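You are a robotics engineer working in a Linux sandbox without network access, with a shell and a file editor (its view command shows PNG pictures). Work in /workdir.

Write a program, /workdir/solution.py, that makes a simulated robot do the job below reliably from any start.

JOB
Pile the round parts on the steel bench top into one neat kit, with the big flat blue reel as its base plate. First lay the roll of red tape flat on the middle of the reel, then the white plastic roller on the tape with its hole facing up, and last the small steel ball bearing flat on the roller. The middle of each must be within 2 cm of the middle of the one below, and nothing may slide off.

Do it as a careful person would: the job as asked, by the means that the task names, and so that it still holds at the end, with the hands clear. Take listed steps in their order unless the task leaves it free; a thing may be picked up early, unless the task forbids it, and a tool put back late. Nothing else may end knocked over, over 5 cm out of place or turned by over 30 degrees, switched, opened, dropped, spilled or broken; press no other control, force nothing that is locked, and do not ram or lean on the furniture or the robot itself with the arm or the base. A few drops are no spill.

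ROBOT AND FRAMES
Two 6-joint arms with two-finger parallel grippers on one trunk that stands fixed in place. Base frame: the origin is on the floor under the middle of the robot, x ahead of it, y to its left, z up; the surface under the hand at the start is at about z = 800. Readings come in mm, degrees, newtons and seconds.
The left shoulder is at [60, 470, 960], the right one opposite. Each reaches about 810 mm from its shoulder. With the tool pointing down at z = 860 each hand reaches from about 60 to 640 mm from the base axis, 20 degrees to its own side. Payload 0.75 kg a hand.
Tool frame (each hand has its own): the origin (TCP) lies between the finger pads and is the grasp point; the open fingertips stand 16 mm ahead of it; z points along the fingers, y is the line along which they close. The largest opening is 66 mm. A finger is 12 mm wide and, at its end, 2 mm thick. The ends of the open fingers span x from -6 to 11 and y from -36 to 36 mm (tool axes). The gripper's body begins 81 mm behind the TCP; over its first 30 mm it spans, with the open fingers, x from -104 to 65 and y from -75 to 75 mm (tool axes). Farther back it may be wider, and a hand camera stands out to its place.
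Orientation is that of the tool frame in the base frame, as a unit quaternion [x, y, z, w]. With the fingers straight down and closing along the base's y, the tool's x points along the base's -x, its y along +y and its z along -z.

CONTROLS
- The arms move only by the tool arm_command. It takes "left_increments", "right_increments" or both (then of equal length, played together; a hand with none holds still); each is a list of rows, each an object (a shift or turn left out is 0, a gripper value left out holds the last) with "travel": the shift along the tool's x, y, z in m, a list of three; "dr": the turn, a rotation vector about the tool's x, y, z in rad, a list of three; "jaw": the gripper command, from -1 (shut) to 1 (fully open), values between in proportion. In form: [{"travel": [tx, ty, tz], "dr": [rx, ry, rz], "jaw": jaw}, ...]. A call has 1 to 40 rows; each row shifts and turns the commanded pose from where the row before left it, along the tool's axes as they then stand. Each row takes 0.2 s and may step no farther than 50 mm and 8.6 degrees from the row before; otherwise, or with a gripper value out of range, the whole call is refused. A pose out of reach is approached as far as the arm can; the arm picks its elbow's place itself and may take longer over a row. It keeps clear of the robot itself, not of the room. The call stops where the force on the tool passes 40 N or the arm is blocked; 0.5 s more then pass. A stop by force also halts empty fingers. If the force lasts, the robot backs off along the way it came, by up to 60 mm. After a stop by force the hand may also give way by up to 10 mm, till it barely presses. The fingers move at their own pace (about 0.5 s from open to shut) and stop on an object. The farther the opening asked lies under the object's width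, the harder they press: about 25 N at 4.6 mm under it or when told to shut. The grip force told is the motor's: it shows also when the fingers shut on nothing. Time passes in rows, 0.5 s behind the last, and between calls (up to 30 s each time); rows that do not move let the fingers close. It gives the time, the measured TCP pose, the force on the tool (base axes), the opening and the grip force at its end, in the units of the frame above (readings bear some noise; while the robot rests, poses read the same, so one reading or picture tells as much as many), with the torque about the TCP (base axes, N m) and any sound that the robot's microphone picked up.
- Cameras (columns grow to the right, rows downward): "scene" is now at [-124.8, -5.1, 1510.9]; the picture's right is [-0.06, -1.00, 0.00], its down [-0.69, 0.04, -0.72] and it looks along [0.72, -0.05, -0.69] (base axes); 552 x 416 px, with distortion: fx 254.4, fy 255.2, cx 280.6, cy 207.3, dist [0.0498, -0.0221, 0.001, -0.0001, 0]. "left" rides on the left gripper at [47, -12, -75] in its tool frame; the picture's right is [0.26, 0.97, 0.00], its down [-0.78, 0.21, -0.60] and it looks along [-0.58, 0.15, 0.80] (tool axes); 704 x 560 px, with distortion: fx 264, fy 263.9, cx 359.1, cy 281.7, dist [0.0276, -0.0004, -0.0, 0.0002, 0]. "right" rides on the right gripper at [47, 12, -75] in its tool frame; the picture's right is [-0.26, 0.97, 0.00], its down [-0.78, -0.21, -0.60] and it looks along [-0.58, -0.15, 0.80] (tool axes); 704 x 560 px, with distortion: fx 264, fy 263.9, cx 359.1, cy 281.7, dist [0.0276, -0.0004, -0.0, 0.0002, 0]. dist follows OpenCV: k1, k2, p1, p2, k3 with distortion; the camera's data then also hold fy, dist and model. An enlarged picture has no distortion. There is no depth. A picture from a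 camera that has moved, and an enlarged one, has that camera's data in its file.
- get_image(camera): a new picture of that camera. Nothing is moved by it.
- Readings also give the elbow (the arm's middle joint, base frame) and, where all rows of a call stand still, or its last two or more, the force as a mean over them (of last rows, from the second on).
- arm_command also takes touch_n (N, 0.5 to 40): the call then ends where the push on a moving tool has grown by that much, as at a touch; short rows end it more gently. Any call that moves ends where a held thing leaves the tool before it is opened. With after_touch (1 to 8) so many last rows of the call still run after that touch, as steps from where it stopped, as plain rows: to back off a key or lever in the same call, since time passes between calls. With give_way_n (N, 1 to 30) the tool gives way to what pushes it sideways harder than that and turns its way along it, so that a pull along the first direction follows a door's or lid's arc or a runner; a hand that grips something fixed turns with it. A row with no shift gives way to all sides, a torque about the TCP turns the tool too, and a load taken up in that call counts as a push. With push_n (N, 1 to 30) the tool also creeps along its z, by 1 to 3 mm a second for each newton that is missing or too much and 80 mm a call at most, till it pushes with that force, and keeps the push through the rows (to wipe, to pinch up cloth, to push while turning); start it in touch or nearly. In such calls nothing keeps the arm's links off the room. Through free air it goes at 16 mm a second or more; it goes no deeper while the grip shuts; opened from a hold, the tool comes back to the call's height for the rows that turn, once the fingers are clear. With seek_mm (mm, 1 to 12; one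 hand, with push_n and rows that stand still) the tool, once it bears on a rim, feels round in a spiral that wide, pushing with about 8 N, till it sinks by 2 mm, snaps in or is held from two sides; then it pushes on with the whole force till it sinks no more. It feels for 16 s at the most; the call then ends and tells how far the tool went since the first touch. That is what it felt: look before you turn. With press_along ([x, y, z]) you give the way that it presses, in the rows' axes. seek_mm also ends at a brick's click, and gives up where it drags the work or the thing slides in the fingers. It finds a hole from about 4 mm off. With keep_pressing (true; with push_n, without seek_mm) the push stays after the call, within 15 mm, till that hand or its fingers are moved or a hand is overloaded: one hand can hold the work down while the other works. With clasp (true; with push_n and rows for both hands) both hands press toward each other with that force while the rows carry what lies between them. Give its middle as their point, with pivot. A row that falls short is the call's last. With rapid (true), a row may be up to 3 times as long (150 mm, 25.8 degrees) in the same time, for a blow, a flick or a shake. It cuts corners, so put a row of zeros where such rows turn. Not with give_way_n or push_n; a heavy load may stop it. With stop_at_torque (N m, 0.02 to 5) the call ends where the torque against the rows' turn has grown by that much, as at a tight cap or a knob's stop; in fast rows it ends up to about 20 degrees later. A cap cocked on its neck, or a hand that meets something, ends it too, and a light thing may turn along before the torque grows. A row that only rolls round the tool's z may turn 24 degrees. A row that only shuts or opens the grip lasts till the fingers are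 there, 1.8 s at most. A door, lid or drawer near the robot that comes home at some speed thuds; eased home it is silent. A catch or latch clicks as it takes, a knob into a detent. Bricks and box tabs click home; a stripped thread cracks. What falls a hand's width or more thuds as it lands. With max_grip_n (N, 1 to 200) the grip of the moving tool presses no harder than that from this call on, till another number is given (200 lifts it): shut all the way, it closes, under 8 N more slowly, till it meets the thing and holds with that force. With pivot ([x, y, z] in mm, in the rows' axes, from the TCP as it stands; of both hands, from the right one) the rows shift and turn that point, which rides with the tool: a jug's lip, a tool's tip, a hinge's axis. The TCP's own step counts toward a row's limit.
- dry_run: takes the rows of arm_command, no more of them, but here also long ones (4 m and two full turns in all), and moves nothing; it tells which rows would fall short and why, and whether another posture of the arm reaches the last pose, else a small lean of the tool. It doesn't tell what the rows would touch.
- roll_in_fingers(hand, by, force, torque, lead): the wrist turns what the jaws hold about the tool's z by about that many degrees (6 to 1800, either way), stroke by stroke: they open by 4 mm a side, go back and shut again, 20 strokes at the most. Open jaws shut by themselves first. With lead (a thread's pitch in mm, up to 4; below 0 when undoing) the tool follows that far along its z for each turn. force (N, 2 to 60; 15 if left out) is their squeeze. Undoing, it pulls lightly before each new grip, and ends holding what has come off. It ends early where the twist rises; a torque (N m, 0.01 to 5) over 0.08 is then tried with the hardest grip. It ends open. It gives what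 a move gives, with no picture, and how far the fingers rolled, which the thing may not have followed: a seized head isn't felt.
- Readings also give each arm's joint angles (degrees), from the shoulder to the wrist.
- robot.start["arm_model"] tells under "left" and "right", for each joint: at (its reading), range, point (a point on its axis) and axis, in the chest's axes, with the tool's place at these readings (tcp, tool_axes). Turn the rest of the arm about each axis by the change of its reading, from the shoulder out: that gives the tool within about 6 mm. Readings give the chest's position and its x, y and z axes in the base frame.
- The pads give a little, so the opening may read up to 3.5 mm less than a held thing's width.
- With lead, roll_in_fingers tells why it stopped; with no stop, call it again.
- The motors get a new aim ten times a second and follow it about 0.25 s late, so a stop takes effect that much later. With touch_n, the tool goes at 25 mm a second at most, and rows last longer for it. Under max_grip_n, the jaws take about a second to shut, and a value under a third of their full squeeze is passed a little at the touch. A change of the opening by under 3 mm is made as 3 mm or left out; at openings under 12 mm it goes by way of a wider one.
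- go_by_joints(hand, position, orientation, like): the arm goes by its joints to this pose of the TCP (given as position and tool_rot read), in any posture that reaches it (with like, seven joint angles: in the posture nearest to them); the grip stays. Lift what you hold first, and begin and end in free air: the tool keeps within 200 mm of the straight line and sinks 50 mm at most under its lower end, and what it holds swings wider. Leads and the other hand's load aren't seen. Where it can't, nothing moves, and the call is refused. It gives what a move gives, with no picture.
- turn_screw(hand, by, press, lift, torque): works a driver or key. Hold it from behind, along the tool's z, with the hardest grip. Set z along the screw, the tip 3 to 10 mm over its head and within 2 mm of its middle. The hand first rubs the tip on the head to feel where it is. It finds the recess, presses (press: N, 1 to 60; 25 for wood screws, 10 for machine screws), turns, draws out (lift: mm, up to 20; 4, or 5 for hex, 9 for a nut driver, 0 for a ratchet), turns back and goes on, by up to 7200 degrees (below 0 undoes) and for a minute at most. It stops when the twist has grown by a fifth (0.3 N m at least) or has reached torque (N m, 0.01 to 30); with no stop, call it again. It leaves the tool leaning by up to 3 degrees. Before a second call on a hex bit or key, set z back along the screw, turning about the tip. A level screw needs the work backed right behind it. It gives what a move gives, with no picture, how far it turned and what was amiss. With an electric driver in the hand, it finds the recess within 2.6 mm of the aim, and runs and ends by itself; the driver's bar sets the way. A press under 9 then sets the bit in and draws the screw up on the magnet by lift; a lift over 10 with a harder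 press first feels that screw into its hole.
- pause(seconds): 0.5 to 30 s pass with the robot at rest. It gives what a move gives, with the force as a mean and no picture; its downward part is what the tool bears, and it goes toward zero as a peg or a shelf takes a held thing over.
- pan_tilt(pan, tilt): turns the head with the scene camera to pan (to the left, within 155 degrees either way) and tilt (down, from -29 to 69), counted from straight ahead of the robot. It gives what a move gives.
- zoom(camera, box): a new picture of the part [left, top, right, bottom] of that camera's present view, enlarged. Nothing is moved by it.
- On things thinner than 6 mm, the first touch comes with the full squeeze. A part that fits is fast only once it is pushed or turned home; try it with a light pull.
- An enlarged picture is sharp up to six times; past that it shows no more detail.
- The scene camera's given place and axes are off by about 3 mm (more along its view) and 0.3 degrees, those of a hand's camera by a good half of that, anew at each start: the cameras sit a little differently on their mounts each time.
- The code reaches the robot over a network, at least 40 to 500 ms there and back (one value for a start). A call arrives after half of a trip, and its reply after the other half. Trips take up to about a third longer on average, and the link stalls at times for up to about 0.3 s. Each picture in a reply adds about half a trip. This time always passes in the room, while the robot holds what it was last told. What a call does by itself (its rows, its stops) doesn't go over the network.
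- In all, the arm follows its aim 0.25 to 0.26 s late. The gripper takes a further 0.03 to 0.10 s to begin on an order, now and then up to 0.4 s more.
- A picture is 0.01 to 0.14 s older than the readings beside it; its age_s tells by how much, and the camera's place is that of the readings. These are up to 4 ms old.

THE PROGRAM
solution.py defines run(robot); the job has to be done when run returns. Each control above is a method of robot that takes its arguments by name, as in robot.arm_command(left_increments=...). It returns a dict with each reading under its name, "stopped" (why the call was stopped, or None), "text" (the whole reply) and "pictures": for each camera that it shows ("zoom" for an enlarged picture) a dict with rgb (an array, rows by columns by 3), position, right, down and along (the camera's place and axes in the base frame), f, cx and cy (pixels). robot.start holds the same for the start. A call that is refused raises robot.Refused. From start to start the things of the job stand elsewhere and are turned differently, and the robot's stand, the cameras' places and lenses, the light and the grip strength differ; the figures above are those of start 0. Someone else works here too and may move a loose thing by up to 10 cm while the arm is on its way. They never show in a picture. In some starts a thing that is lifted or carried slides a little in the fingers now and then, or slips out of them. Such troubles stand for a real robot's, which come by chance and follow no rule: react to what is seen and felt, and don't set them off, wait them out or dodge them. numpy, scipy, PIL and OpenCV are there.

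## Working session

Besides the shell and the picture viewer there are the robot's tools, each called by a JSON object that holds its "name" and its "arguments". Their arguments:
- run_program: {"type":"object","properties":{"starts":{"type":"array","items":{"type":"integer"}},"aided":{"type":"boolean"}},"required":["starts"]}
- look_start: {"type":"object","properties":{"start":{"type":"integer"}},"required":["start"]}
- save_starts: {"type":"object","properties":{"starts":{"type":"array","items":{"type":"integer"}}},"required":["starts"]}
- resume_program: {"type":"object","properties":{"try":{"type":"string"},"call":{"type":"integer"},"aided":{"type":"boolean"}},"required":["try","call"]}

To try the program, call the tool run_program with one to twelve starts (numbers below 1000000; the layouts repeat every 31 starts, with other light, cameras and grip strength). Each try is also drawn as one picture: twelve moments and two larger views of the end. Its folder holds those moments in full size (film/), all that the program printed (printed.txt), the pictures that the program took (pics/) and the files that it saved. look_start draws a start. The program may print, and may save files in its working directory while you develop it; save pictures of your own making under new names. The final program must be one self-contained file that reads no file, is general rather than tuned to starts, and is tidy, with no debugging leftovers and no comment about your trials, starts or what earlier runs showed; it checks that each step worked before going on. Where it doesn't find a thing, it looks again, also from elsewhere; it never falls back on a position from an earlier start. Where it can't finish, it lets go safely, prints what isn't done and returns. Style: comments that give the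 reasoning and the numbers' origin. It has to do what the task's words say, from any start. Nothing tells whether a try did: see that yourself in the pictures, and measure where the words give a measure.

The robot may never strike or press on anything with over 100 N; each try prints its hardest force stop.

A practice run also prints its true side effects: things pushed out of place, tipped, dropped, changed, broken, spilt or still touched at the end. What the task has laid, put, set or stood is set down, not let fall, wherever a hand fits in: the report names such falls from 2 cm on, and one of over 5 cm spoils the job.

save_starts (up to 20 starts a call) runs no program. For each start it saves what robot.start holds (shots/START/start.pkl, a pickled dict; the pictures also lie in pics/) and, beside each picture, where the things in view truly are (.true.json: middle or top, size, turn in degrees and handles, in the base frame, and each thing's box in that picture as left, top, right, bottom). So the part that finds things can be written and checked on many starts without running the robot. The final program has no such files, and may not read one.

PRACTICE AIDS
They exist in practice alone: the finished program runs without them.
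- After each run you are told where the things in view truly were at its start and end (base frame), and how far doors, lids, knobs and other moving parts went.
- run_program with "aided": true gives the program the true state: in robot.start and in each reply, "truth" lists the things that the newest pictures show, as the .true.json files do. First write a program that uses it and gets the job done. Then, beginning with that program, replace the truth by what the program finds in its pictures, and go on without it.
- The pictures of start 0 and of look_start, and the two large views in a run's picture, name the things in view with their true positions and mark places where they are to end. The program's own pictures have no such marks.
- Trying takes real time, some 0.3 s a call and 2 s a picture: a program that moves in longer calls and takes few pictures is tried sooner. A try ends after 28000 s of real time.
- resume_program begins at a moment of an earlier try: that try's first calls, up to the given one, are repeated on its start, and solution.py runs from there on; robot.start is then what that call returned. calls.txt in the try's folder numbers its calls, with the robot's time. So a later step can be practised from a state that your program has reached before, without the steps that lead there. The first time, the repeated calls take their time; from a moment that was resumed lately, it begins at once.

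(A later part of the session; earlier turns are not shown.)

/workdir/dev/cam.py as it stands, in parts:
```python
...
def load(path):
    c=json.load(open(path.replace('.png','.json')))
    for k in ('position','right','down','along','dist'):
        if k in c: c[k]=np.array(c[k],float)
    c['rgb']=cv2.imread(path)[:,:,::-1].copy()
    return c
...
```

```bash
cd /workdir; cat dev/arm.py; echo ------; cat solution.py; echo -----; cat dev/cam.py; cat dev/mont.py
```

```text
UPPER_ARM, FOREARM, HAND = 306.0, 300.0, 200.0
POINTING_DOWN = np.diag([-1.0, 1.0, -1.0])

class Trouble(Exception):
    pass

def swing(azimuth, pitch=0.0):
    return turn([0, 0, azimuth]) @ turn([0, -pitch, 0])

class Arm:
    def __init__(self, robot, side):
        self.robot, self.side = robot, side
        self.shoulder = np.array([60.0, 470.0 if side == 'left' else -470.0, 960.0])
        self.note(robot.start)
        self.aim = self.position, self.rotation
        self.lead = np.radians([[-0.15, 0.15], [-0.7, 0.7], [-0.25, 0.25], [-0.25, 0.25]])

    def note(self, reply):
        self.position = np.array(reply[self.side + '_position'], float)
        self.rotation = Rotation.from_quat(reply[self.side + '_tool_rot']).as_matrix()
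        self.width = reply[self.side + '_grip_width']
        self.reply = reply

    def azimuth(self, point):
        return np.arctan2(point[1] - self.shoulder[1], point[0] - self.shoulder[0])

    def attitude(self, point, tilt, yaw=0.0):
        return swing(self.azimuth(point) + np.radians(yaw), np.radians(tilt)) @ POINTING_DOWN

    def joints(self, position, rotation):
        azimuth = self.azimuth(position)
        plane = swing(azimuth)
        out, _, up = (position - HAND * rotation[:, 2] - self.shoulder) @ plane
        bend = np.arccos(np.clip((out ** 2 + up ** 2 - UPPER_ARM ** 2 - FOREARM ** 2) / (2 * UPPER_ARM * FOREARM), -1, 1))
        rise = np.arctan2(up, out) + np.arctan2(FOREARM * np.sin(bend), UPPER_ARM + FOREARM * np.cos(bend))
        ahead, _, high = rotation[:, 2] @ plane
        return np.array([azimuth, rise, -bend, np.arctan2(ahead, -high) - np.pi / 2 - rise + bend])

    def led(self, position, rotation, lead):
        def forward(q):
            slopes = np.cumsum(q[1:])
            links = np.array([UPPER_ARM, FOREARM, HAND])
            return swing(q[0]) @ [links @ np.cos(slopes), 0, links @ np.sin(slopes)], swing(q[0], slopes[-1])
        q = self.joints(position, rotation)
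        (p0, r0), (p1, r1) = forward(q), forward(q + lead)
        return position + p1 - p0, r1 @ r0.T @ rotation

    def path(self, start, goal, step):
        (p0, r0), (p1, r1) = start, goal
        a0, a1 = self.azimuth(p0), self.azimuth(p1)
        l0, l1 = (p0 - self.shoulder) @ swing(a0), (p1 - self.shoulder) @ swing(a1)
        spin = Rotation.from_matrix(r0.T @ swing(a0 - a1) @ r1).as_rotvec()
        angle = np.degrees(np.linalg.norm(spin) + abs(a1 - a0))
        n = int(np.ceil(max(np.linalg.norm(p1 - p0) / step, angle / 4.5))) + 1
        poses = []
        for s in 0.5 - 0.5 * np.cos(np.linspace(0, np.pi, n + 1)[1:]):
            a = a0 + s * (a1 - a0)
            poses.append((self.shoulder + swing(a) @ (l0 + s * (l1 - l0)), swing(a - a0) @ r0 @ turn(s * spin)))
        return poses

    def play(self, poses):
        q = self.joints(self.position, self.rotation)
        lead = self.joints(*self.aim) - q
        way = np.zeros(4)
        rows = []
        p, r = self.aim
        for pose in poses:
            dq = self.joints(*pose) - q
            moving = abs(dq) > np.radians(0.04)
            q = np.where(moving, q + dq, q)
            way = np.where(moving, np.sign(dq), way)
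            lead = np.where(moving, np.where(dq > 0, self.lead[:, 1], self.lead[:, 0]), lead)
            p1, r1 = self.led(*pose, lead)
            rows.append({'travel': (r.T @ (p1 - p) / 1000).tolist(), 'dr': Rotation.from_matrix(r.T @ r1).as_rotvec().tolist()})
            p, r = p1, r1
        for i in range(0, len(rows), 40):
            self.note(self.robot.arm_command(**{self.side + '_increments': rows[i:i + 40]}))
            if self.reply['stopped']:
                self.aim = self.position, self.rotation
                return False
        self.aim = p, r
        lead = self.joints(*self.aim) - self.joints(self.position, self.rotation)
        for j in np.nonzero(way)[0]:
            self.lead[j, int(way[j] > 0)] = lead[j]
        return True

    def go(self, position, rotation, step=22.0, within=None):
        for _ in range(5):
            ok = self.play(self.path((self.position, self.rotation), (position, rotation), step))
            self.log(position, rotation)
            if within is None or np.linalg.norm(self.position - position) < within:
                break

    def log(self, p, R):
        F = swing(self.azimuth(p)); r = self.reply
        print(self.side[0], f"{p.round()} err {(self.position-p)@F} ang {np.degrees(Rotation.from_matrix(self.rotation@R.T).as_rotvec())@F} F {np.array(r[self.side+'_contact_force'])@F} q {np.delete(r[self.side+'_joint angles'],2)[1:5]} lead {(100*np.degrees(self.lead)).astype(int).ravel()} {r['stopped'] or ''} {r['text'][:r['text'].find('t: ')]}")

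def survey(robot):
    wide = View(robot.get_image(camera='scene')['pictures']['scene'])
    corners = np.array([[x, y, z] for x, z in ((270, BENCH), (800, BENCH + 60)) for y in (-560, 560)])
    uv = wide.project(corners)
    (left, top), (right, bottom) = uv.min(0), uv.max(0)
    tall = bottom - top
    broad = tall * wide.size[0] / wide.size[1]
    count = int(np.ceil((right - left) / (broad - 6)))
    tiles = [robot.zoom(camera='scene', box=[int(round(e)) for e in (x, top, x + broad, bottom)])['pictures']['zoom'] for x in np.linspace(left, right - broad, count)]
    return tiles
------
import cv2
import numpy as np
from scipy.spatial.transform import Rotation

UP = np.array([0.0, 0.0, 1.0])
BENCH = 800.0

def unit(v):
    return v / np.linalg.norm(v, axis=-1, keepdims=True)

def turn(rotvec):
    return Rotation.from_rotvec(rotvec).as_matrix()

def turn_between(a, b):
    axis = np.cross(a, b)
    return turn(axis / (np.linalg.norm(axis) + 1e-12) * np.arctan2(np.linalg.norm(axis), a @ b))

class Part:
    def __init__(self, name, radius, height, rims):
        self.name, self.radius, self.height, self.rims = name, radius, height, rims

# rim: radius, depth under top for far arc, depth for near arc, channel, sign
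REEL = Part('reel', 88.0, 12.0, [(88.7, 0, 12, 'blue', -1), (6.3, 0, 0, 'blue', 1)])
TAPE = Part('tape', 31.0, 19.0, [(20.4, 0, 0, 'red', 1), (30.9, 0, 19, 'red', -1), (17.25, 0, 0, 'light', 1)])
ROLLER = Part('roller', 29.5, 33.0, [(7.7, 0, 0, 'light', 1), (20.1, 0, None, 'light', 0), (29.8, 3, 33, 'light', 0)])
BEARING = Part('bearing', 20.0, 12.0, [(14.7, 0, 0, 'red', -1), (11.0, 0, 0, 'red', 1), (7.6, 0, 0, 'light', 1)])

class View:
    def __init__(self, pic):
        self.origin = np.array(pic['position'], float)
        self.axes = Rotation.from_matrix(np.array([pic['right'], pic['down'], pic['along']], float)).as_matrix()
        self.focal = np.array([pic['f'], pic.get('fy', pic['f'])])
        self.centre = np.array([pic['cx'], pic['cy']])
        self.dist = pic.get('dist', np.zeros(5))
        rgb = cv2.GaussianBlur(np.asarray(pic['rgb'], np.float32), (0, 0), 0.8)
        flat = rgb[::4, ::4].reshape(-1, 3)
        grey = flat[(flat.min(1) > 0.72 * flat.max(1)) & (flat.min(1) > 50) & (flat.max(1) < 245)]
        if len(grey) > 100:
            rgb /= np.median(grey / grey.mean(1, keepdims=True), 0)
        r, g, b = cv2.split(rgb)
        self.rgb = rgb
        self.planes = {'light': (r + g + b) / 3, 'red': r - g, 'blue': b - r}
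        self.size = np.array(rgb.shape[1::-1])

    def project(self, points):
        q = (points - self.origin) @ self.axes.T
        depth = np.maximum(q[..., 2], 1.0)
        x, y = np.clip(q[..., 0] / depth, -2, 2), np.clip(q[..., 1] / depth, -2, 2)
        k1, k2, p1, p2, k3 = self.dist
        rr = x * x + y * y
        gain = 1 + rr * (k1 + rr * (k2 + rr * k3))
        xy = np.stack([x * gain + 2 * p1 * x * y + p2 * (rr + 2 * x * x),
                       y * gain + 2 * p2 * x * y + p1 * (rr + 2 * y * y)], -1)
        return xy * self.focal + self.centre

    def inside(self, uv):
        return np.all((uv >= 1) & (uv <= self.size - 2), -1)

    def sample(self, plane, uv):
        return cv2.remap(self.planes[plane], uv.astype(np.float32), None, cv2.INTER_LINEAR, borderMode=cv2.BORDER_REPLICATE)

ANG = np.linspace(0, 2 * np.pi, 72, endpoint=False)
RING = np.stack([np.cos(ANG), np.sin(ANG), 0 * ANG], 1)

def rim_points(view, part, top, axis):
    out = RING @ turn_between(UP, axis).T
    pts, dirs, idx = [], [], []
    for i, (radius, far, near, _, _) in enumerate(part.rims):
        facing = np.sum(out * (view.origin - top - radius * out), 1) > 0
        keep = ~facing if near is None else np.ones(len(out), bool)
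        depth = np.where(facing, near or 0, far)
        pts.append((radius * out - depth[:, None] * axis)[keep]); dirs.append(out[keep]); idx.append(np.full(keep.sum(), i))
    return np.vstack(pts), np.vstack(dirs), np.concatenate(idx)

def fit(view, part, top, axis, axis_sd=4.0, reach=(4, 3, 2, 1.5, 1, 1), debug=None):
    top0, axis0 = top, axis
    for mm in reach:
        rel, out, idx = rim_points(view, part, top, axis)
        uv = view.project(top + rel)
        along = unit(view.project(top + rel + 0.2 * np.cross(axis, out)) - uv)
        normal = along[:, ::-1] * [1, -1]
        normal *= np.sign(np.sum(normal * (view.project(top + rel + 0.2 * out) - uv), 1))[:, None]
        scale = view.focal[0] / np.linalg.norm(top - view.origin)
        half = max(2.5, mm * scale)
        steps = np.arange(-np.ceil(half) - 1.5, np.ceil(half) + 1.6, 0.5)
        line = uv[:, None] + steps[None, :, None] * normal[:, None]
        light = view.sample('light', line).max(1, keepdims=True) + 20
        slope = np.zeros((len(uv), len(steps) - 4))
        for i, (_, _, _, plane, sign) in enumerate(part.rims):
            prof = view.sample(plane, line[idx == i])
            d = prof[:, 4:] - prof[:, :-4]
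            slope[idx == i] = d * sign if sign else np.abs(d)
        slope /= light
        at = steps[2:-2]
        peak = (slope[:, 1:-1] >= slope[:, :-2]) & (slope[:, 1:-1] > slope[:, 2:])
        k = 1 + np.argmax(peak * slope[:, 1:-1] * np.exp(-0.5 * (at[1:-1] / half) ** 2), 1)
        n = np.arange(len(uv))
        a, b, c = slope[n, k - 1], slope[n, k], slope[n, k + 1]
        off = at[k] + 0.25 * (a - c) / np.minimum(a - 2 * b + c, -1e-9)
        good = peak[n, k - 1] & (b > 0.025) & view.inside(uv)
        off = np.where(good, off, 0)
        weight = good * np.minimum(b / 0.1, 1)
        side = turn_between(UP, axis).T[:2]
        moves = [np.broadcast_to(e, rel.shape) for e in np.eye(3)] + [np.cross(s, rel) * np.radians(1) for s in side]
        jac = np.stack([np.sum((view.project(top + rel + 0.1 * m) - uv) * normal, 1) / 0.1 for m in moves], 1)
        prior = np.array([1 / 20] * 3 + [1 / axis_sd] * 2) ** 2
        back = np.r_[top0 - top, np.degrees(side @ np.cross(axis, axis0))]
        step = np.zeros(5)
        for width in (half / 2, half / 3, half / 4):
            w = weight / (1 + ((off - jac @ step) / max(width, 0.6)) ** 2) ** 2
            info = (jac.T * w) @ jac + np.diag(prior)
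            step = np.linalg.solve(info, jac.T @ (w * off) + prior * back)
        top = top + step[:3]
        axis = turn(np.radians(step[3:]) @ side) @ axis
    res = off - jac @ step
    hit = good & (np.abs(res) < max(1.0, 0.35 * scale))
    support = np.array([hit[idx == i].mean() for i in range(len(part.rims))])
    if debug is not None:
        debug.update(uv=uv, found=uv + off[:, None] * normal, hit=hit, good=good, idx=idx, res=res, b=b, sd=np.sqrt(np.diag(np.linalg.inv(info))), scale=scale)
    return top, axis, support

def search(view, part, near, span, count=4):
    res = 3.0 if part is REEL else 1.0
    n = int((span + part.radius) / res) + 4
    x, y = np.meshgrid(*[np.arange(-n, n + 1) * res] * 2, indexing='ij')
    grid = near + np.stack([x, y, 0 * x], -1)
    uv = view.project(grid)
    seen = view.inside(uv)
    light = cv2.dilate(view.sample('light', uv), np.ones((5, 5))) + 20
    score = 0
    rims = [r for r in part.rims if r[4]]
    for radius, _, _, plane, sign in rims:
        img = cv2.GaussianBlur(view.sample(plane, uv), (0, 0), 0.9)
        gx, gy = np.gradient(img)
        norm = seen / np.sqrt(gx * gx + gy * gy + (0.025 * light) ** 2)
        m = int(radius / res) + 3
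        kx, ky = np.mgrid[-m:m + 1, -m:m + 1]
        rho = np.hypot(kx, ky) + 1e-6
        ring = np.exp(-0.5 * ((rho - radius / res) / 0.7) ** 2)
        ring *= sign / ring.sum() / rho
        weight = radius / sum(r[0] for r in rims)
        score = score + weight * (cv2.filter2D(gx * norm, -1, ring * kx) + cv2.filter2D(gy * norm, -1, ring * ky))
    score = score.astype(np.float32)
    peaks = (score == cv2.dilate(score, np.ones((11, 11)))) & (np.maximum(abs(x), abs(y)) <= span)
    order = np.argsort(-score[peaks])[:count]
    return list(zip(score[peaks][order], grid[peaks][order]))

def detect(view, part, near, span, scales=(0.84, 0.92, 1, 1.08, 1.16), axis_sd=4):
    c = []
    for s in scales:
        c += search(view, part, np.r_[near[:2], view.origin[2] + s * (near[2] - view.origin[2])], span)
    c.sort(key=lambda e: -e[0])
    best = None
    for sc, p in c[:5]:
        t, a, sup = fit(view, part, p, UP, axis_sd, reach=(6, 4, 3, 2, 1.5, 1, 1))
        if best is None or sup.mean() > best[2].mean(): best = (t, a, sup, sc)
    return best

UPPER_ARM, FOREARM, HAND = 306.0, 300.0, 200.0
POINTING_DOWN = np.diag([-1.0, 1.0, -1.0])

class Trouble(Exception):
    pass

def swing(azimuth, pitch=0.0):
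    return turn([0, 0, azimuth]) @ turn([0, -pitch, 0])

class Arm:
    def __init__(self, robot, side):
        self.robot, self.side = robot, side
        self.shoulder = np.array([60.0, 470.0 if side == 'left' else -470.0, 960.0])
        self.note(robot.start)
        self.aim = self.position, self.rotation
        self.lead = np.radians([[-0.15, 0.15], [-0.7, 0.7], [-0.25, 0.25], [-0.25, 0.25]])

    def note(self, reply):
        self.position = np.array(reply[self.side + '_position'], float)
        self.rotation = Rotation.from_quat(reply[self.side + '_tool_rot']).as_matrix()
        self.width = reply[self.side + '_grip_width']
        self.reply = reply

    def azimuth(self, point):
        return np.arctan2(point[1] - self.shoulder[1], point[0] - self.shoulder[0])

    def attitude(self, point, tilt, yaw=0.0):
        return swing(self.azimuth(point) + np.radians(yaw), np.radians(tilt)) @ POINTING_DOWN

    def joints(self, position, rotation):
        azimuth = self.azimuth(position)
        plane = swing(azimuth)
        out, _, up = (position - HAND * rotation[:, 2] - self.shoulder) @ plane
        bend = np.arccos(np.clip((out ** 2 + up ** 2 - UPPER_ARM ** 2 - FOREARM ** 2) / (2 * UPPER_ARM * FOREARM), -1, 1))
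        rise = np.arctan2(up, out) + np.arctan2(FOREARM * np.sin(bend), UPPER_ARM + FOREARM * np.cos(bend))
        ahead, _, high = rotation[:, 2] @ plane
        return np.array([azimuth, rise, -bend, np.arctan2(ahead, -high) - np.pi / 2 - rise + bend])

    def led(self, position, rotation, lead):
        def forward(q):
            slopes = np.cumsum(q[1:])
            links = np.array([UPPER_ARM, FOREARM, HAND])
            return swing(q[0]) @ [links @ np.cos(slopes), 0, links @ np.sin(slopes)], swing(q[0], slopes[-1])
        q = self.joints(position, rotation)
        (p0, r0), (p1, r1) = forward(q), forward(q + lead)
        return position + p1 - p0, r1 @ r0.T @ rotation

    def path(self, start, goal, step):
        (p0, r0), (p1, r1) = start, goal
        a0, a1 = self.azimuth(p0), self.azimuth(p1)
        l0, l1 = (p0 - self.shoulder) @ swing(a0), (p1 - self.shoulder) @ swing(a1)
        spin = Rotation.from_matrix(r0.T @ swing(a0 - a1) @ r1).as_rotvec()
        angle = np.degrees(np.linalg.norm(spin) + abs(a1 - a0))
        n = int(np.ceil(max(np.linalg.norm(p1 - p0) / step, angle / 4.5))) + 1
        poses = []
        for s in 0.5 - 0.5 * np.cos(np.linspace(0, np.pi, n + 1)[1:]):
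            a = a0 + s * (a1 - a0)
            poses.append((self.shoulder + swing(a) @ (l0 + s * (l1 - l0)), swing(a - a0) @ r0 @ turn(s * spin)))
        return poses

    def play(self, poses):
        q = self.joints(self.position, self.rotation)
        lead = self.joints(*self.aim) - q
        way = np.zeros(4)
        rows = []
        p, r = self.aim
        for pose in poses:
            dq = self.joints(*pose) - q
            moving = abs(dq) > np.radians(0.04)
            q = np.where(moving, q + dq, q)
            way = np.where(moving, np.sign(dq), way)
            lead = np.where(moving, np.where(dq > 0, self.lead[:, 1], self.lead[:, 0]), lead)
            p1, r1 = self.led(*pose, lead)
            rows.append({'travel': (r.T @ (p1 - p) / 1000).tolist(), 'dr': Rotation.from_matrix(r.T @ r1).as_rotvec().tolist()})
            p, r = p1, r1
        for i in range(0, len(rows), 40):
            self.note(self.robot.arm_command(**{self.side + '_increments': rows[i:i + 40]}))
            if self.reply['stopped']:
                self.aim = self.position, self.rotation
                return False
        self.aim = p, r
        lead = self.joints(*self.aim) - self.joints(self.position, self.rotation)
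        for j in np.nonzero(way)[0]:
            self.lead[j, int(way[j] > 0)] = lead[j]
        return True

    def go(self, position, rotation, step=22.0, within=None):
        for _ in range(5):
            ok = self.play(self.path((self.position, self.rotation), (position, rotation), step))
            self.log(position, rotation)
            if within is None or np.linalg.norm(self.position - position) < within:
                break

    def log(self, p, R):
        F = swing(self.azimuth(p)); r = self.reply
        print(self.side[0], f"{p.round()} err {(self.position-p)@F} ang {np.degrees(Rotation.from_matrix(self.rotation@R.T).as_rotvec())@F} F {np.array(r[self.side+'_contact_force'])@F} q {np.delete(r[self.side+'_joint angles'],2)[1:5]} lead {(100*np.degrees(self.lead)).astype(int).ravel()} {r['stopped'] or ''} {r['text'][:r['text'].find('t: ')]}")

def survey(robot):
    wide = View(robot.get_image(camera='scene')['pictures']['scene'])
    corners = np.array([[x, y, z] for x, z in ((270, BENCH), (800, BENCH + 60)) for y in (-560, 560)])
    uv = wide.project(corners)
    (left, top), (right, bottom) = uv.min(0), uv.max(0)
    tall = bottom - top
    broad = tall * wide.size[0] / wide.size[1]
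    count = int(np.ceil((right - left) / (broad - 6)))
    tiles = [robot.zoom(camera='scene', box=[int(round(e)) for e in (x, top, x + broad, bottom)])['pictures']['zoom'] for x in np.linspace(left, right - broad, count)]
    return tiles
import pickle
np.set_printoptions(precision=1,suppress=True,linewidth=200)
def run(robot):
    arms=[Arm(robot,s) for s in ('left','right')]
    D=[]
    def plain(a,p,R,step):
        poses=a.path(a.aim,(p,R),step); rows=[]; q,r=a.aim
        for p1,r1 in poses:
            rows.append({'travel': (r.T @ (p1 - q) / 1000).tolist(), 'dr': Rotation.from_matrix(r.T @ r1).as_rotvec().tolist()}); q,r=p1,r1
        before=a.joints(a.position,a.rotation)
        a.note(robot.arm_command(**{a.side+'_increments':rows}))
        a.aim=(a.position,a.rotation) if a.reply['stopped'] else (p,R)
        D.append(dict(side=a.side,before=before,cmd=a.joints(p,R),got=a.joints(a.position,a.rotation),stop=a.reply['stopped'],step=step,err=(a.position-p)@swing(a.azimuth(p)),j=a.reply[a.side+'_joint angles'],F=a.reply[a.side+'_contact_force']))
    def park(a):
        p=a.shoulder+[270,np.sign(a.shoulder[1])*40,40]; plain(a,p,a.attitude(p,15),22)
    for a in arms: park(a)
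    robot.pan_tilt(pan=0,tilt=47)
    survey(robot)
    for a in arms:
        F=swing(-np.sign(a.shoulder[1])*np.radians(42))
        for r,t in ((380,20),(500,20),(600,25),(690,43)):
            p=a.shoulder+F@[r-30,0,-25]; plain(a,p,a.attitude(p,t),22)
            for d in ([30,8,-30],[-30,-8,30],[0,8,-40],[0,-8,40],[25,8,0],[-25,-8,0]):
                p=p+F@d; plain(a,p,a.attitude(p,t),8)
        park(a)
    pickle.dump(D,open('lag.pkl','wb'))
-----
import numpy as np, json, cv2, pickle
def load(path):
    c=json.load(open(path.replace('.png','.json')))
    for k in ('position','right','down','along','dist'):
        if k in c: c[k]=np.array(c[k],float)
    c['rgb']=cv2.imread(path)[:,:,::-1].copy()
    return c
def proj(c,P):
    R=np.array([c['right'],c['down'],c['along']])
    q=(np.asarray(P,float)-c['position'])@R.T
    x,y=q[...,0]/q[...,2],q[...,1]/q[...,2]
    if 'dist' in c:
        k1,k2,p1,p2,k3=c['dist']; r2=x*x+y*y; g=1+r2*(k1+r2*(k2+r2*k3))
        x,y=x*g+2*p1*x*y+p2*(r2+2*x*x), y*g+p1*(r2+2*y*y)+2*p2*x*y
    return np.stack([c['f']*x+c['cx'],c.get('fy',c['f'])*y+c['cy']],-1)
def top(c,x0,x1,y0,y1,z,res):
    X,Y=np.meshgrid(np.arange(x1,x0,-res),np.arange(y1,y0,-res),indexing='ij')
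    uv=proj(c,np.stack([X,Y,np.full_like(X,z,float)],-1)).astype(np.float32)
    return cv2.remap(c['rgb'],uv[...,0],uv[...,1],cv2.INTER_CUBIC)
def truth(i):
    th={}
    for c in ['scene','left','right']:
        for t in json.load(open(f'/workdir/shots/{i}/pics/000_{c}.true.json'))['things']: th.setdefault(t['name'],t)
    return th
import sys,cv2,numpy as np
out,cols=sys.argv[1],int(sys.argv[2]); fs=sys.argv[3:]
ims=[cv2.imread(f) for f in fs]
W=min(704,1700//cols); H=int(W*0.8)
o=[]
for f,im in zip(fs,ims):
    s=min(W/im.shape[1],H/im.shape[0]); im=cv2.resize(im,None,fx=s,fy=s,interpolation=cv2.INTER_AREA if s<1 else cv2.INTER_CUBIC)
    c=np.zeros((H,W,3),np.uint8); c[:im.shape[0],:im.shape[1]]=im[:H,:W]
    cv2.putText(c,'/'.join(f.split('/')[-3:]).replace('/pics',''),(4,14),0,0.45,(0,255,255),1); o.append(c)
while len(o)%cols:o.append(np.zeros_like(o[0]))
cv2.imwrite(out,np.vstack([np.hstack(o[i:i+cols]) for i in range(0,len(o),cols)]))
```

View /workdir/start0/pics/000_scene.png

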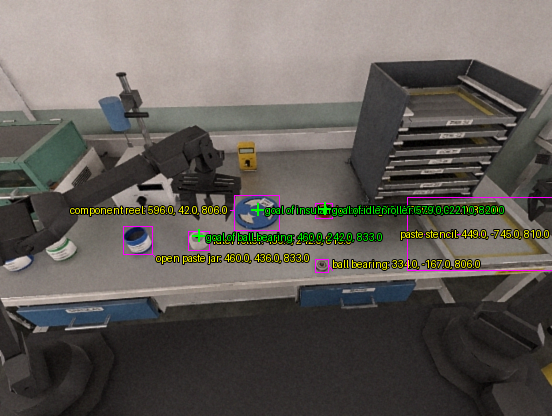

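```bash
cd /workdir; ls runs/*/ | head -80; ls runs/005_start3/pics runs/007_start24/pics; cat runs/005_start3/printed.txt | head -50; python3 -c "
import json
print(json.dumps(json.load(open('shots/0/pics/000_scene.true.json')),indent=None)[:3000])"
```

```text
runs/003_start0/:
calls.txt
film
film.png
pics
printed.txt
solution.py

runs/004_start0/:
calls.txt
film
film.png
pics
printed.txt
solution.py

runs/005_start3/:
calls.txt
film
film.png
pics
printed.txt
solution.py

runs/006_start15/:
calls.txt
film
film.png
pics
printed.txt
solution.py

runs/006_start35/:
calls.txt
film
film.png
pics
printed.txt
solution.py

runs/006_start41/:
calls.txt
film
film.png
pics
printed.txt
solution.py

runs/007_start19/:
calls.txt
film
film.png
lag.pkl
pics
printed.txt
solution.py

runs/007_start24/:
calls.txt
film
film.png
lag.pkl
pics
printed.txt
solution.py

runs/007_start43/:
calls.txt
film
film.png
lag.pkl
pics
printed.txt
solution.py

runs/007_start52/:
calls.txt
film
film.png
lag.pkl
runs/005_start3/pics:
000_left.json
000_left.png
000_right.json
000_right.png
000_scene.json
000_scene.png
002_right.json
002_right.png
004_right.json
004_right.png
010_right.json
010_right.png
018_right.json
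018_right.png
021_right.json
021_right.png
027_right.json
027_right.png
035_right.json
035_right.png
038_right.json
038_right.png
044_right.json
044_right.png
052_right.json
052_right.png
055_right.json
055_right.png
057_right.json
057_right.png
060_right.json
060_right.png
062_right.json
062_right.png
067_left.json
067_left.png
069_left.json
069_left.png
075_left.json
075_left.png
083_left.json
083_left.png
086_left.json
086_left.png
092_left.json
092_left.png
100_left.json
100_left.png
103_left.json
103_left.png
109_left.json
109_left.png
117_left.json
117_left.png
120_left.json
120_left.png
122_left.json
122_left.png
124_left.json
124_left.png
127_left.json
127_left.png

runs/007_start24/pics:
000_left.json
000_left.png
000_right.json
000_right.png
000_scene.json
000_scene.png
006_scene.json
006_scene.png
007_zoom.json
007_zoom.png
008_zoom.json
008_zoom.png
009_zoom.json
009_zoom.png
high cmd [-60.   0. 150.] read [-60.5   2.5 156.5] ang [ 0.1 -0.6 -0. ] F [2.2 0.3 7.5] q [ 19.7   5.  105.8  -0.1  38.7   0.4] None
      vis [-64.    0.4 158.8] lean [-0.7  0.5] sup [10.  10.   7.2]
hover cmd [-25.  -0.  55.] read [-28.9   0.7  57.5] ang [0.1 0.3 0.1] F [-14.9   0.6   1.3] q [ 19.4  19.3 106.1   0.1  24.9  -0.1] None
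      vis [-32.4  -0.5  59.5] lean [-0.5  0.4] sup [10. 10. 10.]
ax1 cmd [-25.    3.1  55. ] read [-26.8   2.2  56.7] ang [ 0.1 -0.  -0.1] F [-15.4  -0.5   1.8] q [ 19.5  19.6 105.8   0.4  24.7  -0.4] None
ax1 cmd [-24.9   6.3  55. ] read [-26.8   5.1  56.6] ang [ 0.3 -0.  -0.3] F [-14.7  -0.6   2.6] q [ 19.9  19.6 105.8   0.3  24.7  -0.1] None
ax1 cmd [-24.8   9.4  55. ] read [-26.7   8.5  56.8] ang [ 0.2  0.1 -0.3] F [-10.4  -1.2   1.9] q [ 20.2  19.6 105.8   0.5  24.7  -0.3] None
ax1 cmd [-24.7  12.6  55. ] read [-26.7  11.5  56.6] ang [ 0.4  0.  -0.2] F [-10.7  -1.3   2.6] q [ 20.5  19.6 105.8   0.7  24.7  -0.5] None
      vis [-30.4  10.4  58.4] lean [-0.4  0.5] sup [10. 10. 10.]
ax1 cmd [-24.8   9.4  55. ] read [-26.7  11.8  56.6] ang [0.3 0.  0.3] F [-10.2   1.3   1.9] q [ 20.5  19.6 105.8   1.1  24.7  -1. ] None
ax1 cmd [-24.9   6.3  55. ] read [-26.6   8.5  56.9] ang [0.2 0.1 0.3] F [-13.    1.7   0.8] q [ 20.2  19.6 105.7   0.4  24.8  -0.4] None
ax1 cmd [-25.    3.1  55. ] read [-26.9   5.2  56.8] ang [0.2 0.1 0.4] F [-13.1   0.8   0.8] q [ 19.8  19.6 105.7   1.   24.8  -1.1] None
ax1 cmd [-25.  -0.  55.] read [-26.8   1.9  56.9] ang [0.5 0.2 0.4] F [-10.2   0.6   0.5] q [ 19.4  19.6 105.7   1.2  24.8  -1.3] None
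ax1 cmd [-25.   -3.1  55. ] read [-27.2  -1.1  56.8] ang [0.2 0.2 0.3] F [-13.4   0.9   0.5] q [ 19.2  19.6 105.7   0.5  25.   -0.5] None
ax1 cmd [-24.9  -6.3  55. ] read [-26.8  -4.4  57. ] ang [0.3 0.2 0.5] F [-14.8   1.5  -0.1] q [ 18.7  19.6 105.6   1.2  25.   -1.2] None
      vis [-30.3  -5.7  58.7] lean [-0.5  0.4] sup [10. 10. 10.]
ax1 cmd [-25.   -3.1  55. ] read [-26.9  -4.   57. ] ang [ 0.4  0.2 -0.2] F [-9.8 -1.6  2.4] q [ 18.8  19.6 105.6   0.9  25.   -0.7] None
ax1 cmd [-25.  -0.  55.] read [-25.6  -1.3  57.6] ang [ 0.4 -0.2 -0.4] F [-5.7 -0.3  4. ] q [ 19.1  19.6 105.6   0.6  24.5  -0.3] None
      vis [-29.4  -2.4  59.2] lean [-0.5  0.5] sup [10. 10. 10.]
ax0 cmd [-22.  -0.  55.] read [-24.   -1.   57.4] ang [ 0.4 -0.5 -0.3] F [-16.6   0.1   0. ] q [ 19.1  19.8 105.5   0.8  24.3  -0.6] None
ax0 cmd [-19.  -0.  55.] read [-21.   -1.2  57.7] ang [ 0.4 -0.5 -0.3] F [-16.1  -1.1   0.4] q [ 19.1  20.2 104.7   0.8  24.6  -0.6] None
ax0 cmd [-16.  -0.  55.] read [-17.7  -0.6  58. ] ang [ 0.4 -0.4 -0.2] F [-16.8  -1.2  -0.4] q [ 19.2  20.7 103.8   0.7  25.   -0.5] None
ax0 cmd [-13.  -0.  55.] read [-15.   -0.4  58.1] ang [ 0.4 -0.4 -0.2] F [-17.7  -1.2  -0.8] q [ 19.2  21.2 103.1   0.7  25.3  -0.5] None
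      vis [-18.3  -1.3  59.6] lean [-0.5  0.4] sup [10.  10.   8.6]
ax0 cmd [-16.  -0.  55.] read [-14.7  -0.3  57.9] ang [ 0.4 -0.4 -0.2] F [ 1.2 -0.7  3.3] q [ 19.2  21.2 103.1   0.7  25.3  -0.5] None
ax0 cmd [-19.  -0.  55.] read [-17.2  -0.4  55.2] ang [ 0.3 -0.2 -0.2] F [ 9.6 -0.5  3.3] q [ 19.2  21.2 103.6   0.7  25.1  -0.5] None
ax0 cmd [-22.  -0.  55.] read [-20.7  -0.4  51.4] ang [ 0.4  0.3 -0.1] F [12.6 -0.9  0.3] q [ 19.2  21.2 104.3   0.7  24.8  -0.5] None
ax0 cmd [-25.  -0.  55.] read [-24.   -0.4  47.5] ang [ 0.3  0.6 -0.2] F [14.9 -0.2 -1.2] q [ 19.2  21.2 105.    0.7  24.4  -0.5] None
ax0 cmd [-28.  -0.  55.] read [-28.2  -0.5  43.2] ang [ 0.3  1.1 -0.1] F [17.9 -0.4 -2.8] q [ 19.2  21.2 105.9   0.7  24.1  -0.5] None
ax0 cmd [-31.  -0.  55.] read [-32.3  -0.4  43.5] ang [ 0.3  1.2 -0.1] F [17.9 -0.4 -5.1] q [ 19.2  20.6 106.9   0.7  23.8  -0.5] None
      vis [-35.8  -1.6  45.3] lean [-0.5  0.5] sup [10. 10. 10.]
ax0 cmd [-28.  -0.  55.] read [-32.4  -0.5  43.5] ang [ 0.3  1.2 -0.1] F [-1.1  1.3 -6.6] q [ 19.2  20.6 106.9   0.7  23.8  -0.5] None
ax0 cmd [-25.  -0.  55.] read [-29.1  -0.9  46.9] ang [ 0.3  0.9 -0.3] F [-8.9 -0.9 -5.5] q [ 19.2  20.6 106.2   0.3  24.2  -0.1] None
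      vis [-32.7  -1.9  48.6] lean [-0.5  0.5] sup [10. 10. 10.]
ax2 cmd [-25.  -0.  58.] read [-29.2  -0.8  47.5] ang [ 0.1  1.2 -0.2] F [-7.4 -2.  -6.5] q [ 19.3  20.6 105.9   0.   24.7   0.1] None
ax2 cmd [-25.  -0.  61.] read [-29.7  -0.8  48. ] ang [ 0.   1.6 -0.2] F [-5.5 -0.7 -8.7] q [ 19.3  20.6 105.6   0.   25.4   0.1] None
ax2 cmd [-25.  -0.  64.] read [-28.9  -0.6  49.4] ang [ 0.1  1.7 -0.3] F [-3.3 -1.7 -8.4] q [ 19.3  20.6 105.3   0.   25.8   0.2] None
ax2 cmd [-25.  -0.  67.] read [-29.1  -0.4  49.8] ang [ 0.1  1.9 -0.2] F [ -1.8  -1.7 -10.9] q [ 19.3  20.6 105.1   0.   26.3   0.2] None
      vis [-32.4  -1.5  51.6] lean [-0.4  0.4] sup [10. 10. 10.]
ax2 cmd [-25.  -0.  64.] read [-29.1  -0.4  49.9] ang [ 0.1  1.9 -0.2] F [ 4.4  0.8 -7.3] q [ 19.3  20.5 105.1   0.   26.3   0.2] None
ax2 cmd [-25.  -0.  61.] read [-27.8  -0.3  50.5] ang [ 0.   1.5 -0.2] F [ 3.9  0.2 -3.3] q [ 19.3  20.6 105.1   0.   25.8   0.2] None
ax2 cmd [-25.  -0.  58.] read [-26.5  -0.4  51.2] ang [ 0.1  1.1 -0.2] F [ 5.3 -1.8 -2.1] q [ 19.3  20.6 105.1   0.   25.5   0.2] None
ax2 cmd [-25.  -0.  55.] read [-24.9  -0.5  52.2] ang [ 0.1  0.5 -0.3] F [10.2 -0.8 -0.5] q [ 19.3  20.6 105.1   0.   24.9   0.2] None
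ax2 cmd [-25.  -0.  52.] read [-23.8  -0.4  52.2] ang [ 0.   0.1 -0.3] F [ 9.2 -0.1  3. ] q [ 19.3  20.6 105.2   0.   24.4   0.2] None
ax2 cmd [-25.  -0.  49.] read [-22.9  -0.2  52.4] ang [ 0.1 -0.2 -0.3] F [ 7.4 -0.3  4.1] q [ 19.3  20.6 105.3   0.   23.9   0.2] None
      vis [-26.2  -1.3  54. ] lean [-0.5  0.5] sup [10. 10. 10.]
ax2 cmd [-25.  -0.  52.] read [-23.2  -0.2  52.2] ang [ 0.1 -0.1 -0.3] F [-0.2  0.2 -0.8] q [ 19.3  20.6 105.4   0.   24.    0.2] None
ax2 cmd [-25.  -0.  55.] read [-24.8  -0.4  51.5] ang [ 0.1  0.2 -0.1] F [-1.9  1.3 -2.5] q [ 19.3  20.6 105.4   0.   24.4   0.1] None
      vis [-28.1  -1.6  53.2] lean [-0.5  0.5] sup [10. 10. 10.]
tilt20 cmd [-25.  -0.  55.] read [-27.    0.3  57. ] ang [ 0.3 -0.4 -0.1] F [-17.3   0.3  -0.2] q [19.3 22.9 97.1  0.3 39.7 -0.2] None
{"time_s": 0.0, "things": [{"name": "insulating tape", "centre": [579.0, -221.0, 809.0], "size": [62.0, 62.0, 19.0], "yaw": -83.0, "tilt": 0, "foot_top_z": [800.0, 819.0], "box": [315, 203, 332, 218]}, {"name": "component reel", "centre": [596.0, 42.0, 806.0], "size": [176.0, 176.0, 12.0], "yaw": 46.0, "tilt": 0, "foot_top_z": [800.0, 812.0], "box": [234, 195, 279, 230]}, {"name": "idler roller", "centre": [460.0, 242.0, 815.0], "size": [59.0, 59.0, 30.0], "yaw": 120.0, "tilt": 0, "foot_top_z": [800.0, 830.0], "box": [188, 231, 209, 250]}, {"name": "ball bearing", "centre": [334.0, -167.0, 806.0], "size": [40.0, 40.0, 12.0], "yaw": 147.0, "tilt": 0, "foot_top_z": [800.0, 812.0], "box": [315, 259, 328, 272]}, {"name": "paste stencil", "centre": [449.0, -745.0, 810.0], "size": [360.0, 300.0, 20.0], "yaw": 90.0, "tilt": 0, "foot_top_z": [800.0, 820.0], "box": [407, 197, 562, 270]}, {"name": "open paste jar", "centre": [460.0, 436.0, 833.0], "size": [66.0, 66.0, 66.0], "yaw": -90.0, "tilt":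 0, "foot_top_z": [800.0, 866.0], "box": [123, 226, 152, 254]}]}
```

```bash
cd /workdir; ls runs/006_start15/pics runs/006_start35/pics | grep png | tr '\n' ' '; python3 dev/mont.py /tmp/m.png 3 runs/005_start3/pics/004_right.png runs/005_start3/pics/057_right.png runs/005_start3/pics/062_right.png runs/005_start3/pics/069_left.png runs/005_start3/pics/122_left.png runs/005_start3/pics/127_left.png; cat runs/006_start35/printed.txt | cut -c1-220 | head -40
```

```text
000_left.png 000_right.png 000_scene.png 006_scene.png 007_zoom.png 008_zoom.png 009_zoom.png 000_left.png 000_right.png 000_scene.png 006_scene.png 007_zoom.png 008_zoom.png 009_zoom.png l [ 330.  510. 1000.] err [ 0.1 -0.8 -2.6] ang [-1.2  0.6 -0.1] F [12.   0.5  4.8] q [-24.2 127.2   1.6  62.7] lead [-15  32 -70 120 -21  25 -25  27]  
r [ 330. -510. 1000.] err [ 0.1  0.3 -0.9] ang [ 1.   0.1 -0.1] F [12.2  1.1  5.4] q [-24.6 127.2   1.4  62.6] lead [-21  15 -70  81 -17  25 -25  15]  
r [614. -31. 930.] err [-1.2  0.4 -7.8] ang [ 0.2  0.9 -0. ] F [-27.2   0.5  -2.3] q [57.8 29.8  0.1 55.3] lead [-21  11  -8  81 -17  16  12  15]  
r [614. -31. 930.] err [1.1 0.3 5.6] ang [ 0.1 -0.1 -0.1] F [-15.1  -1.   -0.7] q [57.7 27.9  0.1 56.3] lead [ -21   11   -8  151 -257   16   12  175]  
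r [614. -31. 930.] err [ -1.6   0.7 -19.5] ang [-0.   1.3 -0. ] F [34.4 -0.4  1.7] q [58.1 31.4 -0.1 53.9] lead [ -21   11   -8  245 -121   16   12   79]  
r [614. -31. 930.] err [ 1.1 -0.7  6.9] ang [ 0.2 -0.3 -0.2] F [-7.6  0.3 -7.7] q [57.7 27.8  0.1 56.2] lead [ -16   11   -8  277 -121 -164  126   79]  
r [614. -31. 930.] err [ 0.8 -0.4  0.7] ang [ 0.1 -0.1 -0.2] F [40.3 -1.5  1.6] q [57.5 29.3  0.1 55.2] lead [ -16   14   -8  309 -192 -164  126  107]  
r [614. -31. 905.] err [-1.1  0.7  0.7] ang [ 0.1  0.2 -0.2] F [40.  -0.3  0.3] q [56.8 35.2  0.  50.2] lead [ -16   14   -8  279 -154 -164  126  115]  
r [614. -31. 905.] err [-1.  -0.2 -4.9] ang [ 0.2  0.2 -0.1] F [6.3 0.5 6.1] q [57.1 35.7  0.2 49.6] lead [ -14   14  -15  279 -154  -65  126   49]  
r [614. -31. 905.] err [ 1.1 -0.5 -4.4] ang [ 0.2 -0.1 -0.1] F [-34.8   0.2  -1.5] q [57.4 35.1  0.3 49.4] lead [ -14   14   26  279 -154  -58   61   49]  
r [614. -31. 905.] err [0.8 1.4 2.2] ang [-0.1 -0.  -0. ] F [-4.8  0.  -9. ] q [57.4 33.9 -0.3 50.7] lead [ -14    3   26  310 -154 -159  130   49]  
r [614. -31. 905.] err [-1.8  0.9  1.8] ang [-0.1  0.5  0. ] F [39.8  1.4  0.9] q [56.7 35.2 -0.2 50.5] lead [ -22    3   26  282 -154 -159  130  125]  
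r [614. -31. 880.] err [ 0.7 -2.6 -0.1] ang [ 0.2  0.  -0.2] F [ 9.5 -0.1  5.6] q [58.1 37.8  0.2 46.1] lead [  -1    3   57  282 -213 -159  130  156]  
r [614. -31. 880.] err [-0.6 -1.6 -3.1] ang [ 0.1  0.3 -0.2] F [13.8 -0.5 -5.8] q [58.  38.4  0.1 45.9] lead [  -1   15   57  303 -206 -159  130  159]  
r [614. -31. 880.] err [ 0.1 -0.2  2.8] ang [ 0.  -0.6 -0. ] F [38.2 -0.9 -1.6] q [57.2 39.3  0.  44.9] lead [  -1   17   57  233 -206  -51  130  159]  
r [614. -31. 880.] err [2.3 0.1 7.6] ang [ 0.1 -1.1  0. ] F [-34.3  -0.1  -1.2] q [57.2 38.5  0.1 45.1] lead [  -1   17    2  233 -206  -42   64  159]  
r [614. -31. 880.] err [ 0.3  0.1 -0.4] ang [0.  0.2 0. ] F [-18.4  -0.4   0.9] q [58.2 37.4  0.1 46.6] lead [  -1   17   33  233 -206 -104  108  159]  
r [614. -31. 877.] err [ 0.8  0.2 -1.3] ang [0.1 0.  0. ] F [30.9 -0.1 -0.1] q [58.3 38.2  0.1 45.5] lead [  -1   17   33  274 -263 -104  108  176]  
r [614. -31. 877.] err [-1.4  0.1 -8.4] ang [0.1 0.6 0.1] F [38.2 -0.6 -2.2] q [58.3 39.2  0.1 45. ] lead [  -1   17   33  323 -224 -104  108  153]  
r [614. -31. 877.] err [-0.2  0.3  3.2] ang [ 0.1 -0.1  0. ] F [-1.9 -0.6 -7.7] q [57.7 38.6  0.1 45.6] lead [  -1   17   33  293 -224 -102  129  153]  
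r [614. -31. 877.] err [1.1 0.1 1.4] ang [ 0.  -0.6  0.1] F [13.5 -0.5  3.4] q [57.7 39.   0.1 44.7] lead [  -1   17   12  293 -224 -102  129   74]  
r [614. -31. 877.] err [ 0.4 -0.  -0.9] ang [0.1 0.  0. ] F [-34.7  -0.   -0.8] q [58.2 38.4  0.1 45.5] lead [  -1   17   33  293 -224 -126  134   74]  
r [614. -31. 880.] err [ 0.   0.5 -0.6] ang [0.1 0.1 0.1] F [-2.2  0.6 -9.4] q [58.  38.1  0.2 46.1] lead [  -1   17   33  309 -224 -149  154   74]  
r [614. -27. 880.] err [ 0.2 -1.  -1.9] ang [ 0.4 -0.2 -0.1] F [-34.2  -0.5  -0.6] q [58.8 36.8  0.6 46.2] lead [  -1   25   24  309 -224  -86   76   74]  
r [614. -27. 880.] err [-0.1  1.6 -2.8] ang [ 0.2 -0.1  0.1] F [-27.8  -0.6  -1.2] q [59.  36.5  0.2 46.6] lead [  -1   12   23  309 -224  -29   13   74]  
r [614. -27. 880.] err [0.1 2.2 0.4] ang [0.3 0.  0.1] F [-33.2   0.4  -1.2] q [59.  36.   0.2 47.2] lead [ -19   12   23  309 -224  -53   33   74]  
r [614. -27. 880.] err [-3.2  0.8 -4.8] ang [ 0.1  1.2 -0.1] F [-2.7 -0.2 -8.2] q [59.  36.3  0.  47.9] lead [ -25   12   23  320 -201  -53   33  158]  
r [614. -27. 880.] err [ 1.4 -0.8  7. ] ang [ 0.1 -0.9 -0.2] F [-0.9  0.  -6.8] q [58.2 36.5 -0.1 46.4] lead [ -18   12   23  254 -201  -22   33  104]  
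r [604. -37. 880.] err [-3.  -1.3 -6.7] ang [ 0.4  0.8 -0.1] F [34.7 -0.6 -2.5] q [53.7 47.2  0.7 41.8] lead [  -7   12   23  260 -115  -22   33   92]  
r [604. -37. 880.] err [ 0.5 -0.2  3.4] ang [ 0.2 -0.  -0. ] F [-6.9 -0.5 -7.9] q [53.6 45.8  0.3 42.6] lead [  -7   14   23  254 -115  -76   91   92]  
r [604. -37. 880.] err [0.9 0.3 1.7] ang [-0.1 -0.2 -0.1] F [ 3.4 -1.5  6. ] q [53.7 46.1 -0.2 42. ] lead [  -7   14   28  254 -149  -76   91  103]  
r [604. -37. 880.] err [-0.9  1.2 -3.7] ang [ 0.1  0.1 -0.1] F [22.3 -0.4 -5.8] q [53.7 47.   0.  41.5] lead [ -7  14  28 256 -85 -76  91  49]  
r [604. -37. 880.] err [-0.4  0.7  0.2] ang [ 0.2 -0.3  0. ] F [-5.8  1.8 -7.1] q [53.4 47.   0.3 41.4] lead [-13  14  28 256 -85  -1  21  49]  
r [604. -37. 910.] err [ 1.1 -1.   3.7] ang [ 0.3 -0.2  0. ] F [-5.8 -0.1 -8.3] q [52.3 42.5  0.5 47. ] lead [ -5  14  28 266 -85 -83  73  49]  
r [604. -37. 910.] err [-1.3 -0.1  1.6] ang [0.2 0.1 0.1] F [36.8 -0.8  0.1] q [51.8 43.8  0.3 46.5] lead [ -5  15  28 225 -41 -83  73  56]  
r [604. -37. 910.] err [-2.1 -0.1 -2.5] ang [0.1 0.2 0. ] F [-9.9 -0.3  0.8] q [51.8 44.5  0.2 45.9] lead [ -5  15 -14 225 -41  38  73   1]  
r [604. -37. 910.] err [1.4 0.4 3.6] ang [-0.  -0.7 -0. ] F [-26.4  -0.9  -2.2] q [52.  43.4 -0.1 45.9] lead [ -5  15 -41 225 -41  48  19   1]  
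r [604. -37. 910.] err [1.1 0.5 0.6] ang [-0.1 -0.2  0. ] F [-25.4  -0.6  -0.7] q [52.5 42.7 -0.1 46.6] lead [ -5  15 -20 225 -41   5  24   1]  
r [614. -31. 930.] err [-1.9  0.9 -1.3] ang [0.  0.6 0.1] F [27.2  0.4 -1.4] q [50.5 45.4 -0.1 40.7] lead [-12  15 -20 212 -19   5  24  51]  
r [614. -31. 930.] err [-0.2  0.1 -2.7] ang [ 0.2  0.3 -0.1] F [-27.8   1.3  -1.4] q [50.9 45.1  0.4 40.4] lead [-13  15   5 212 -19  -5  24  66]  
```

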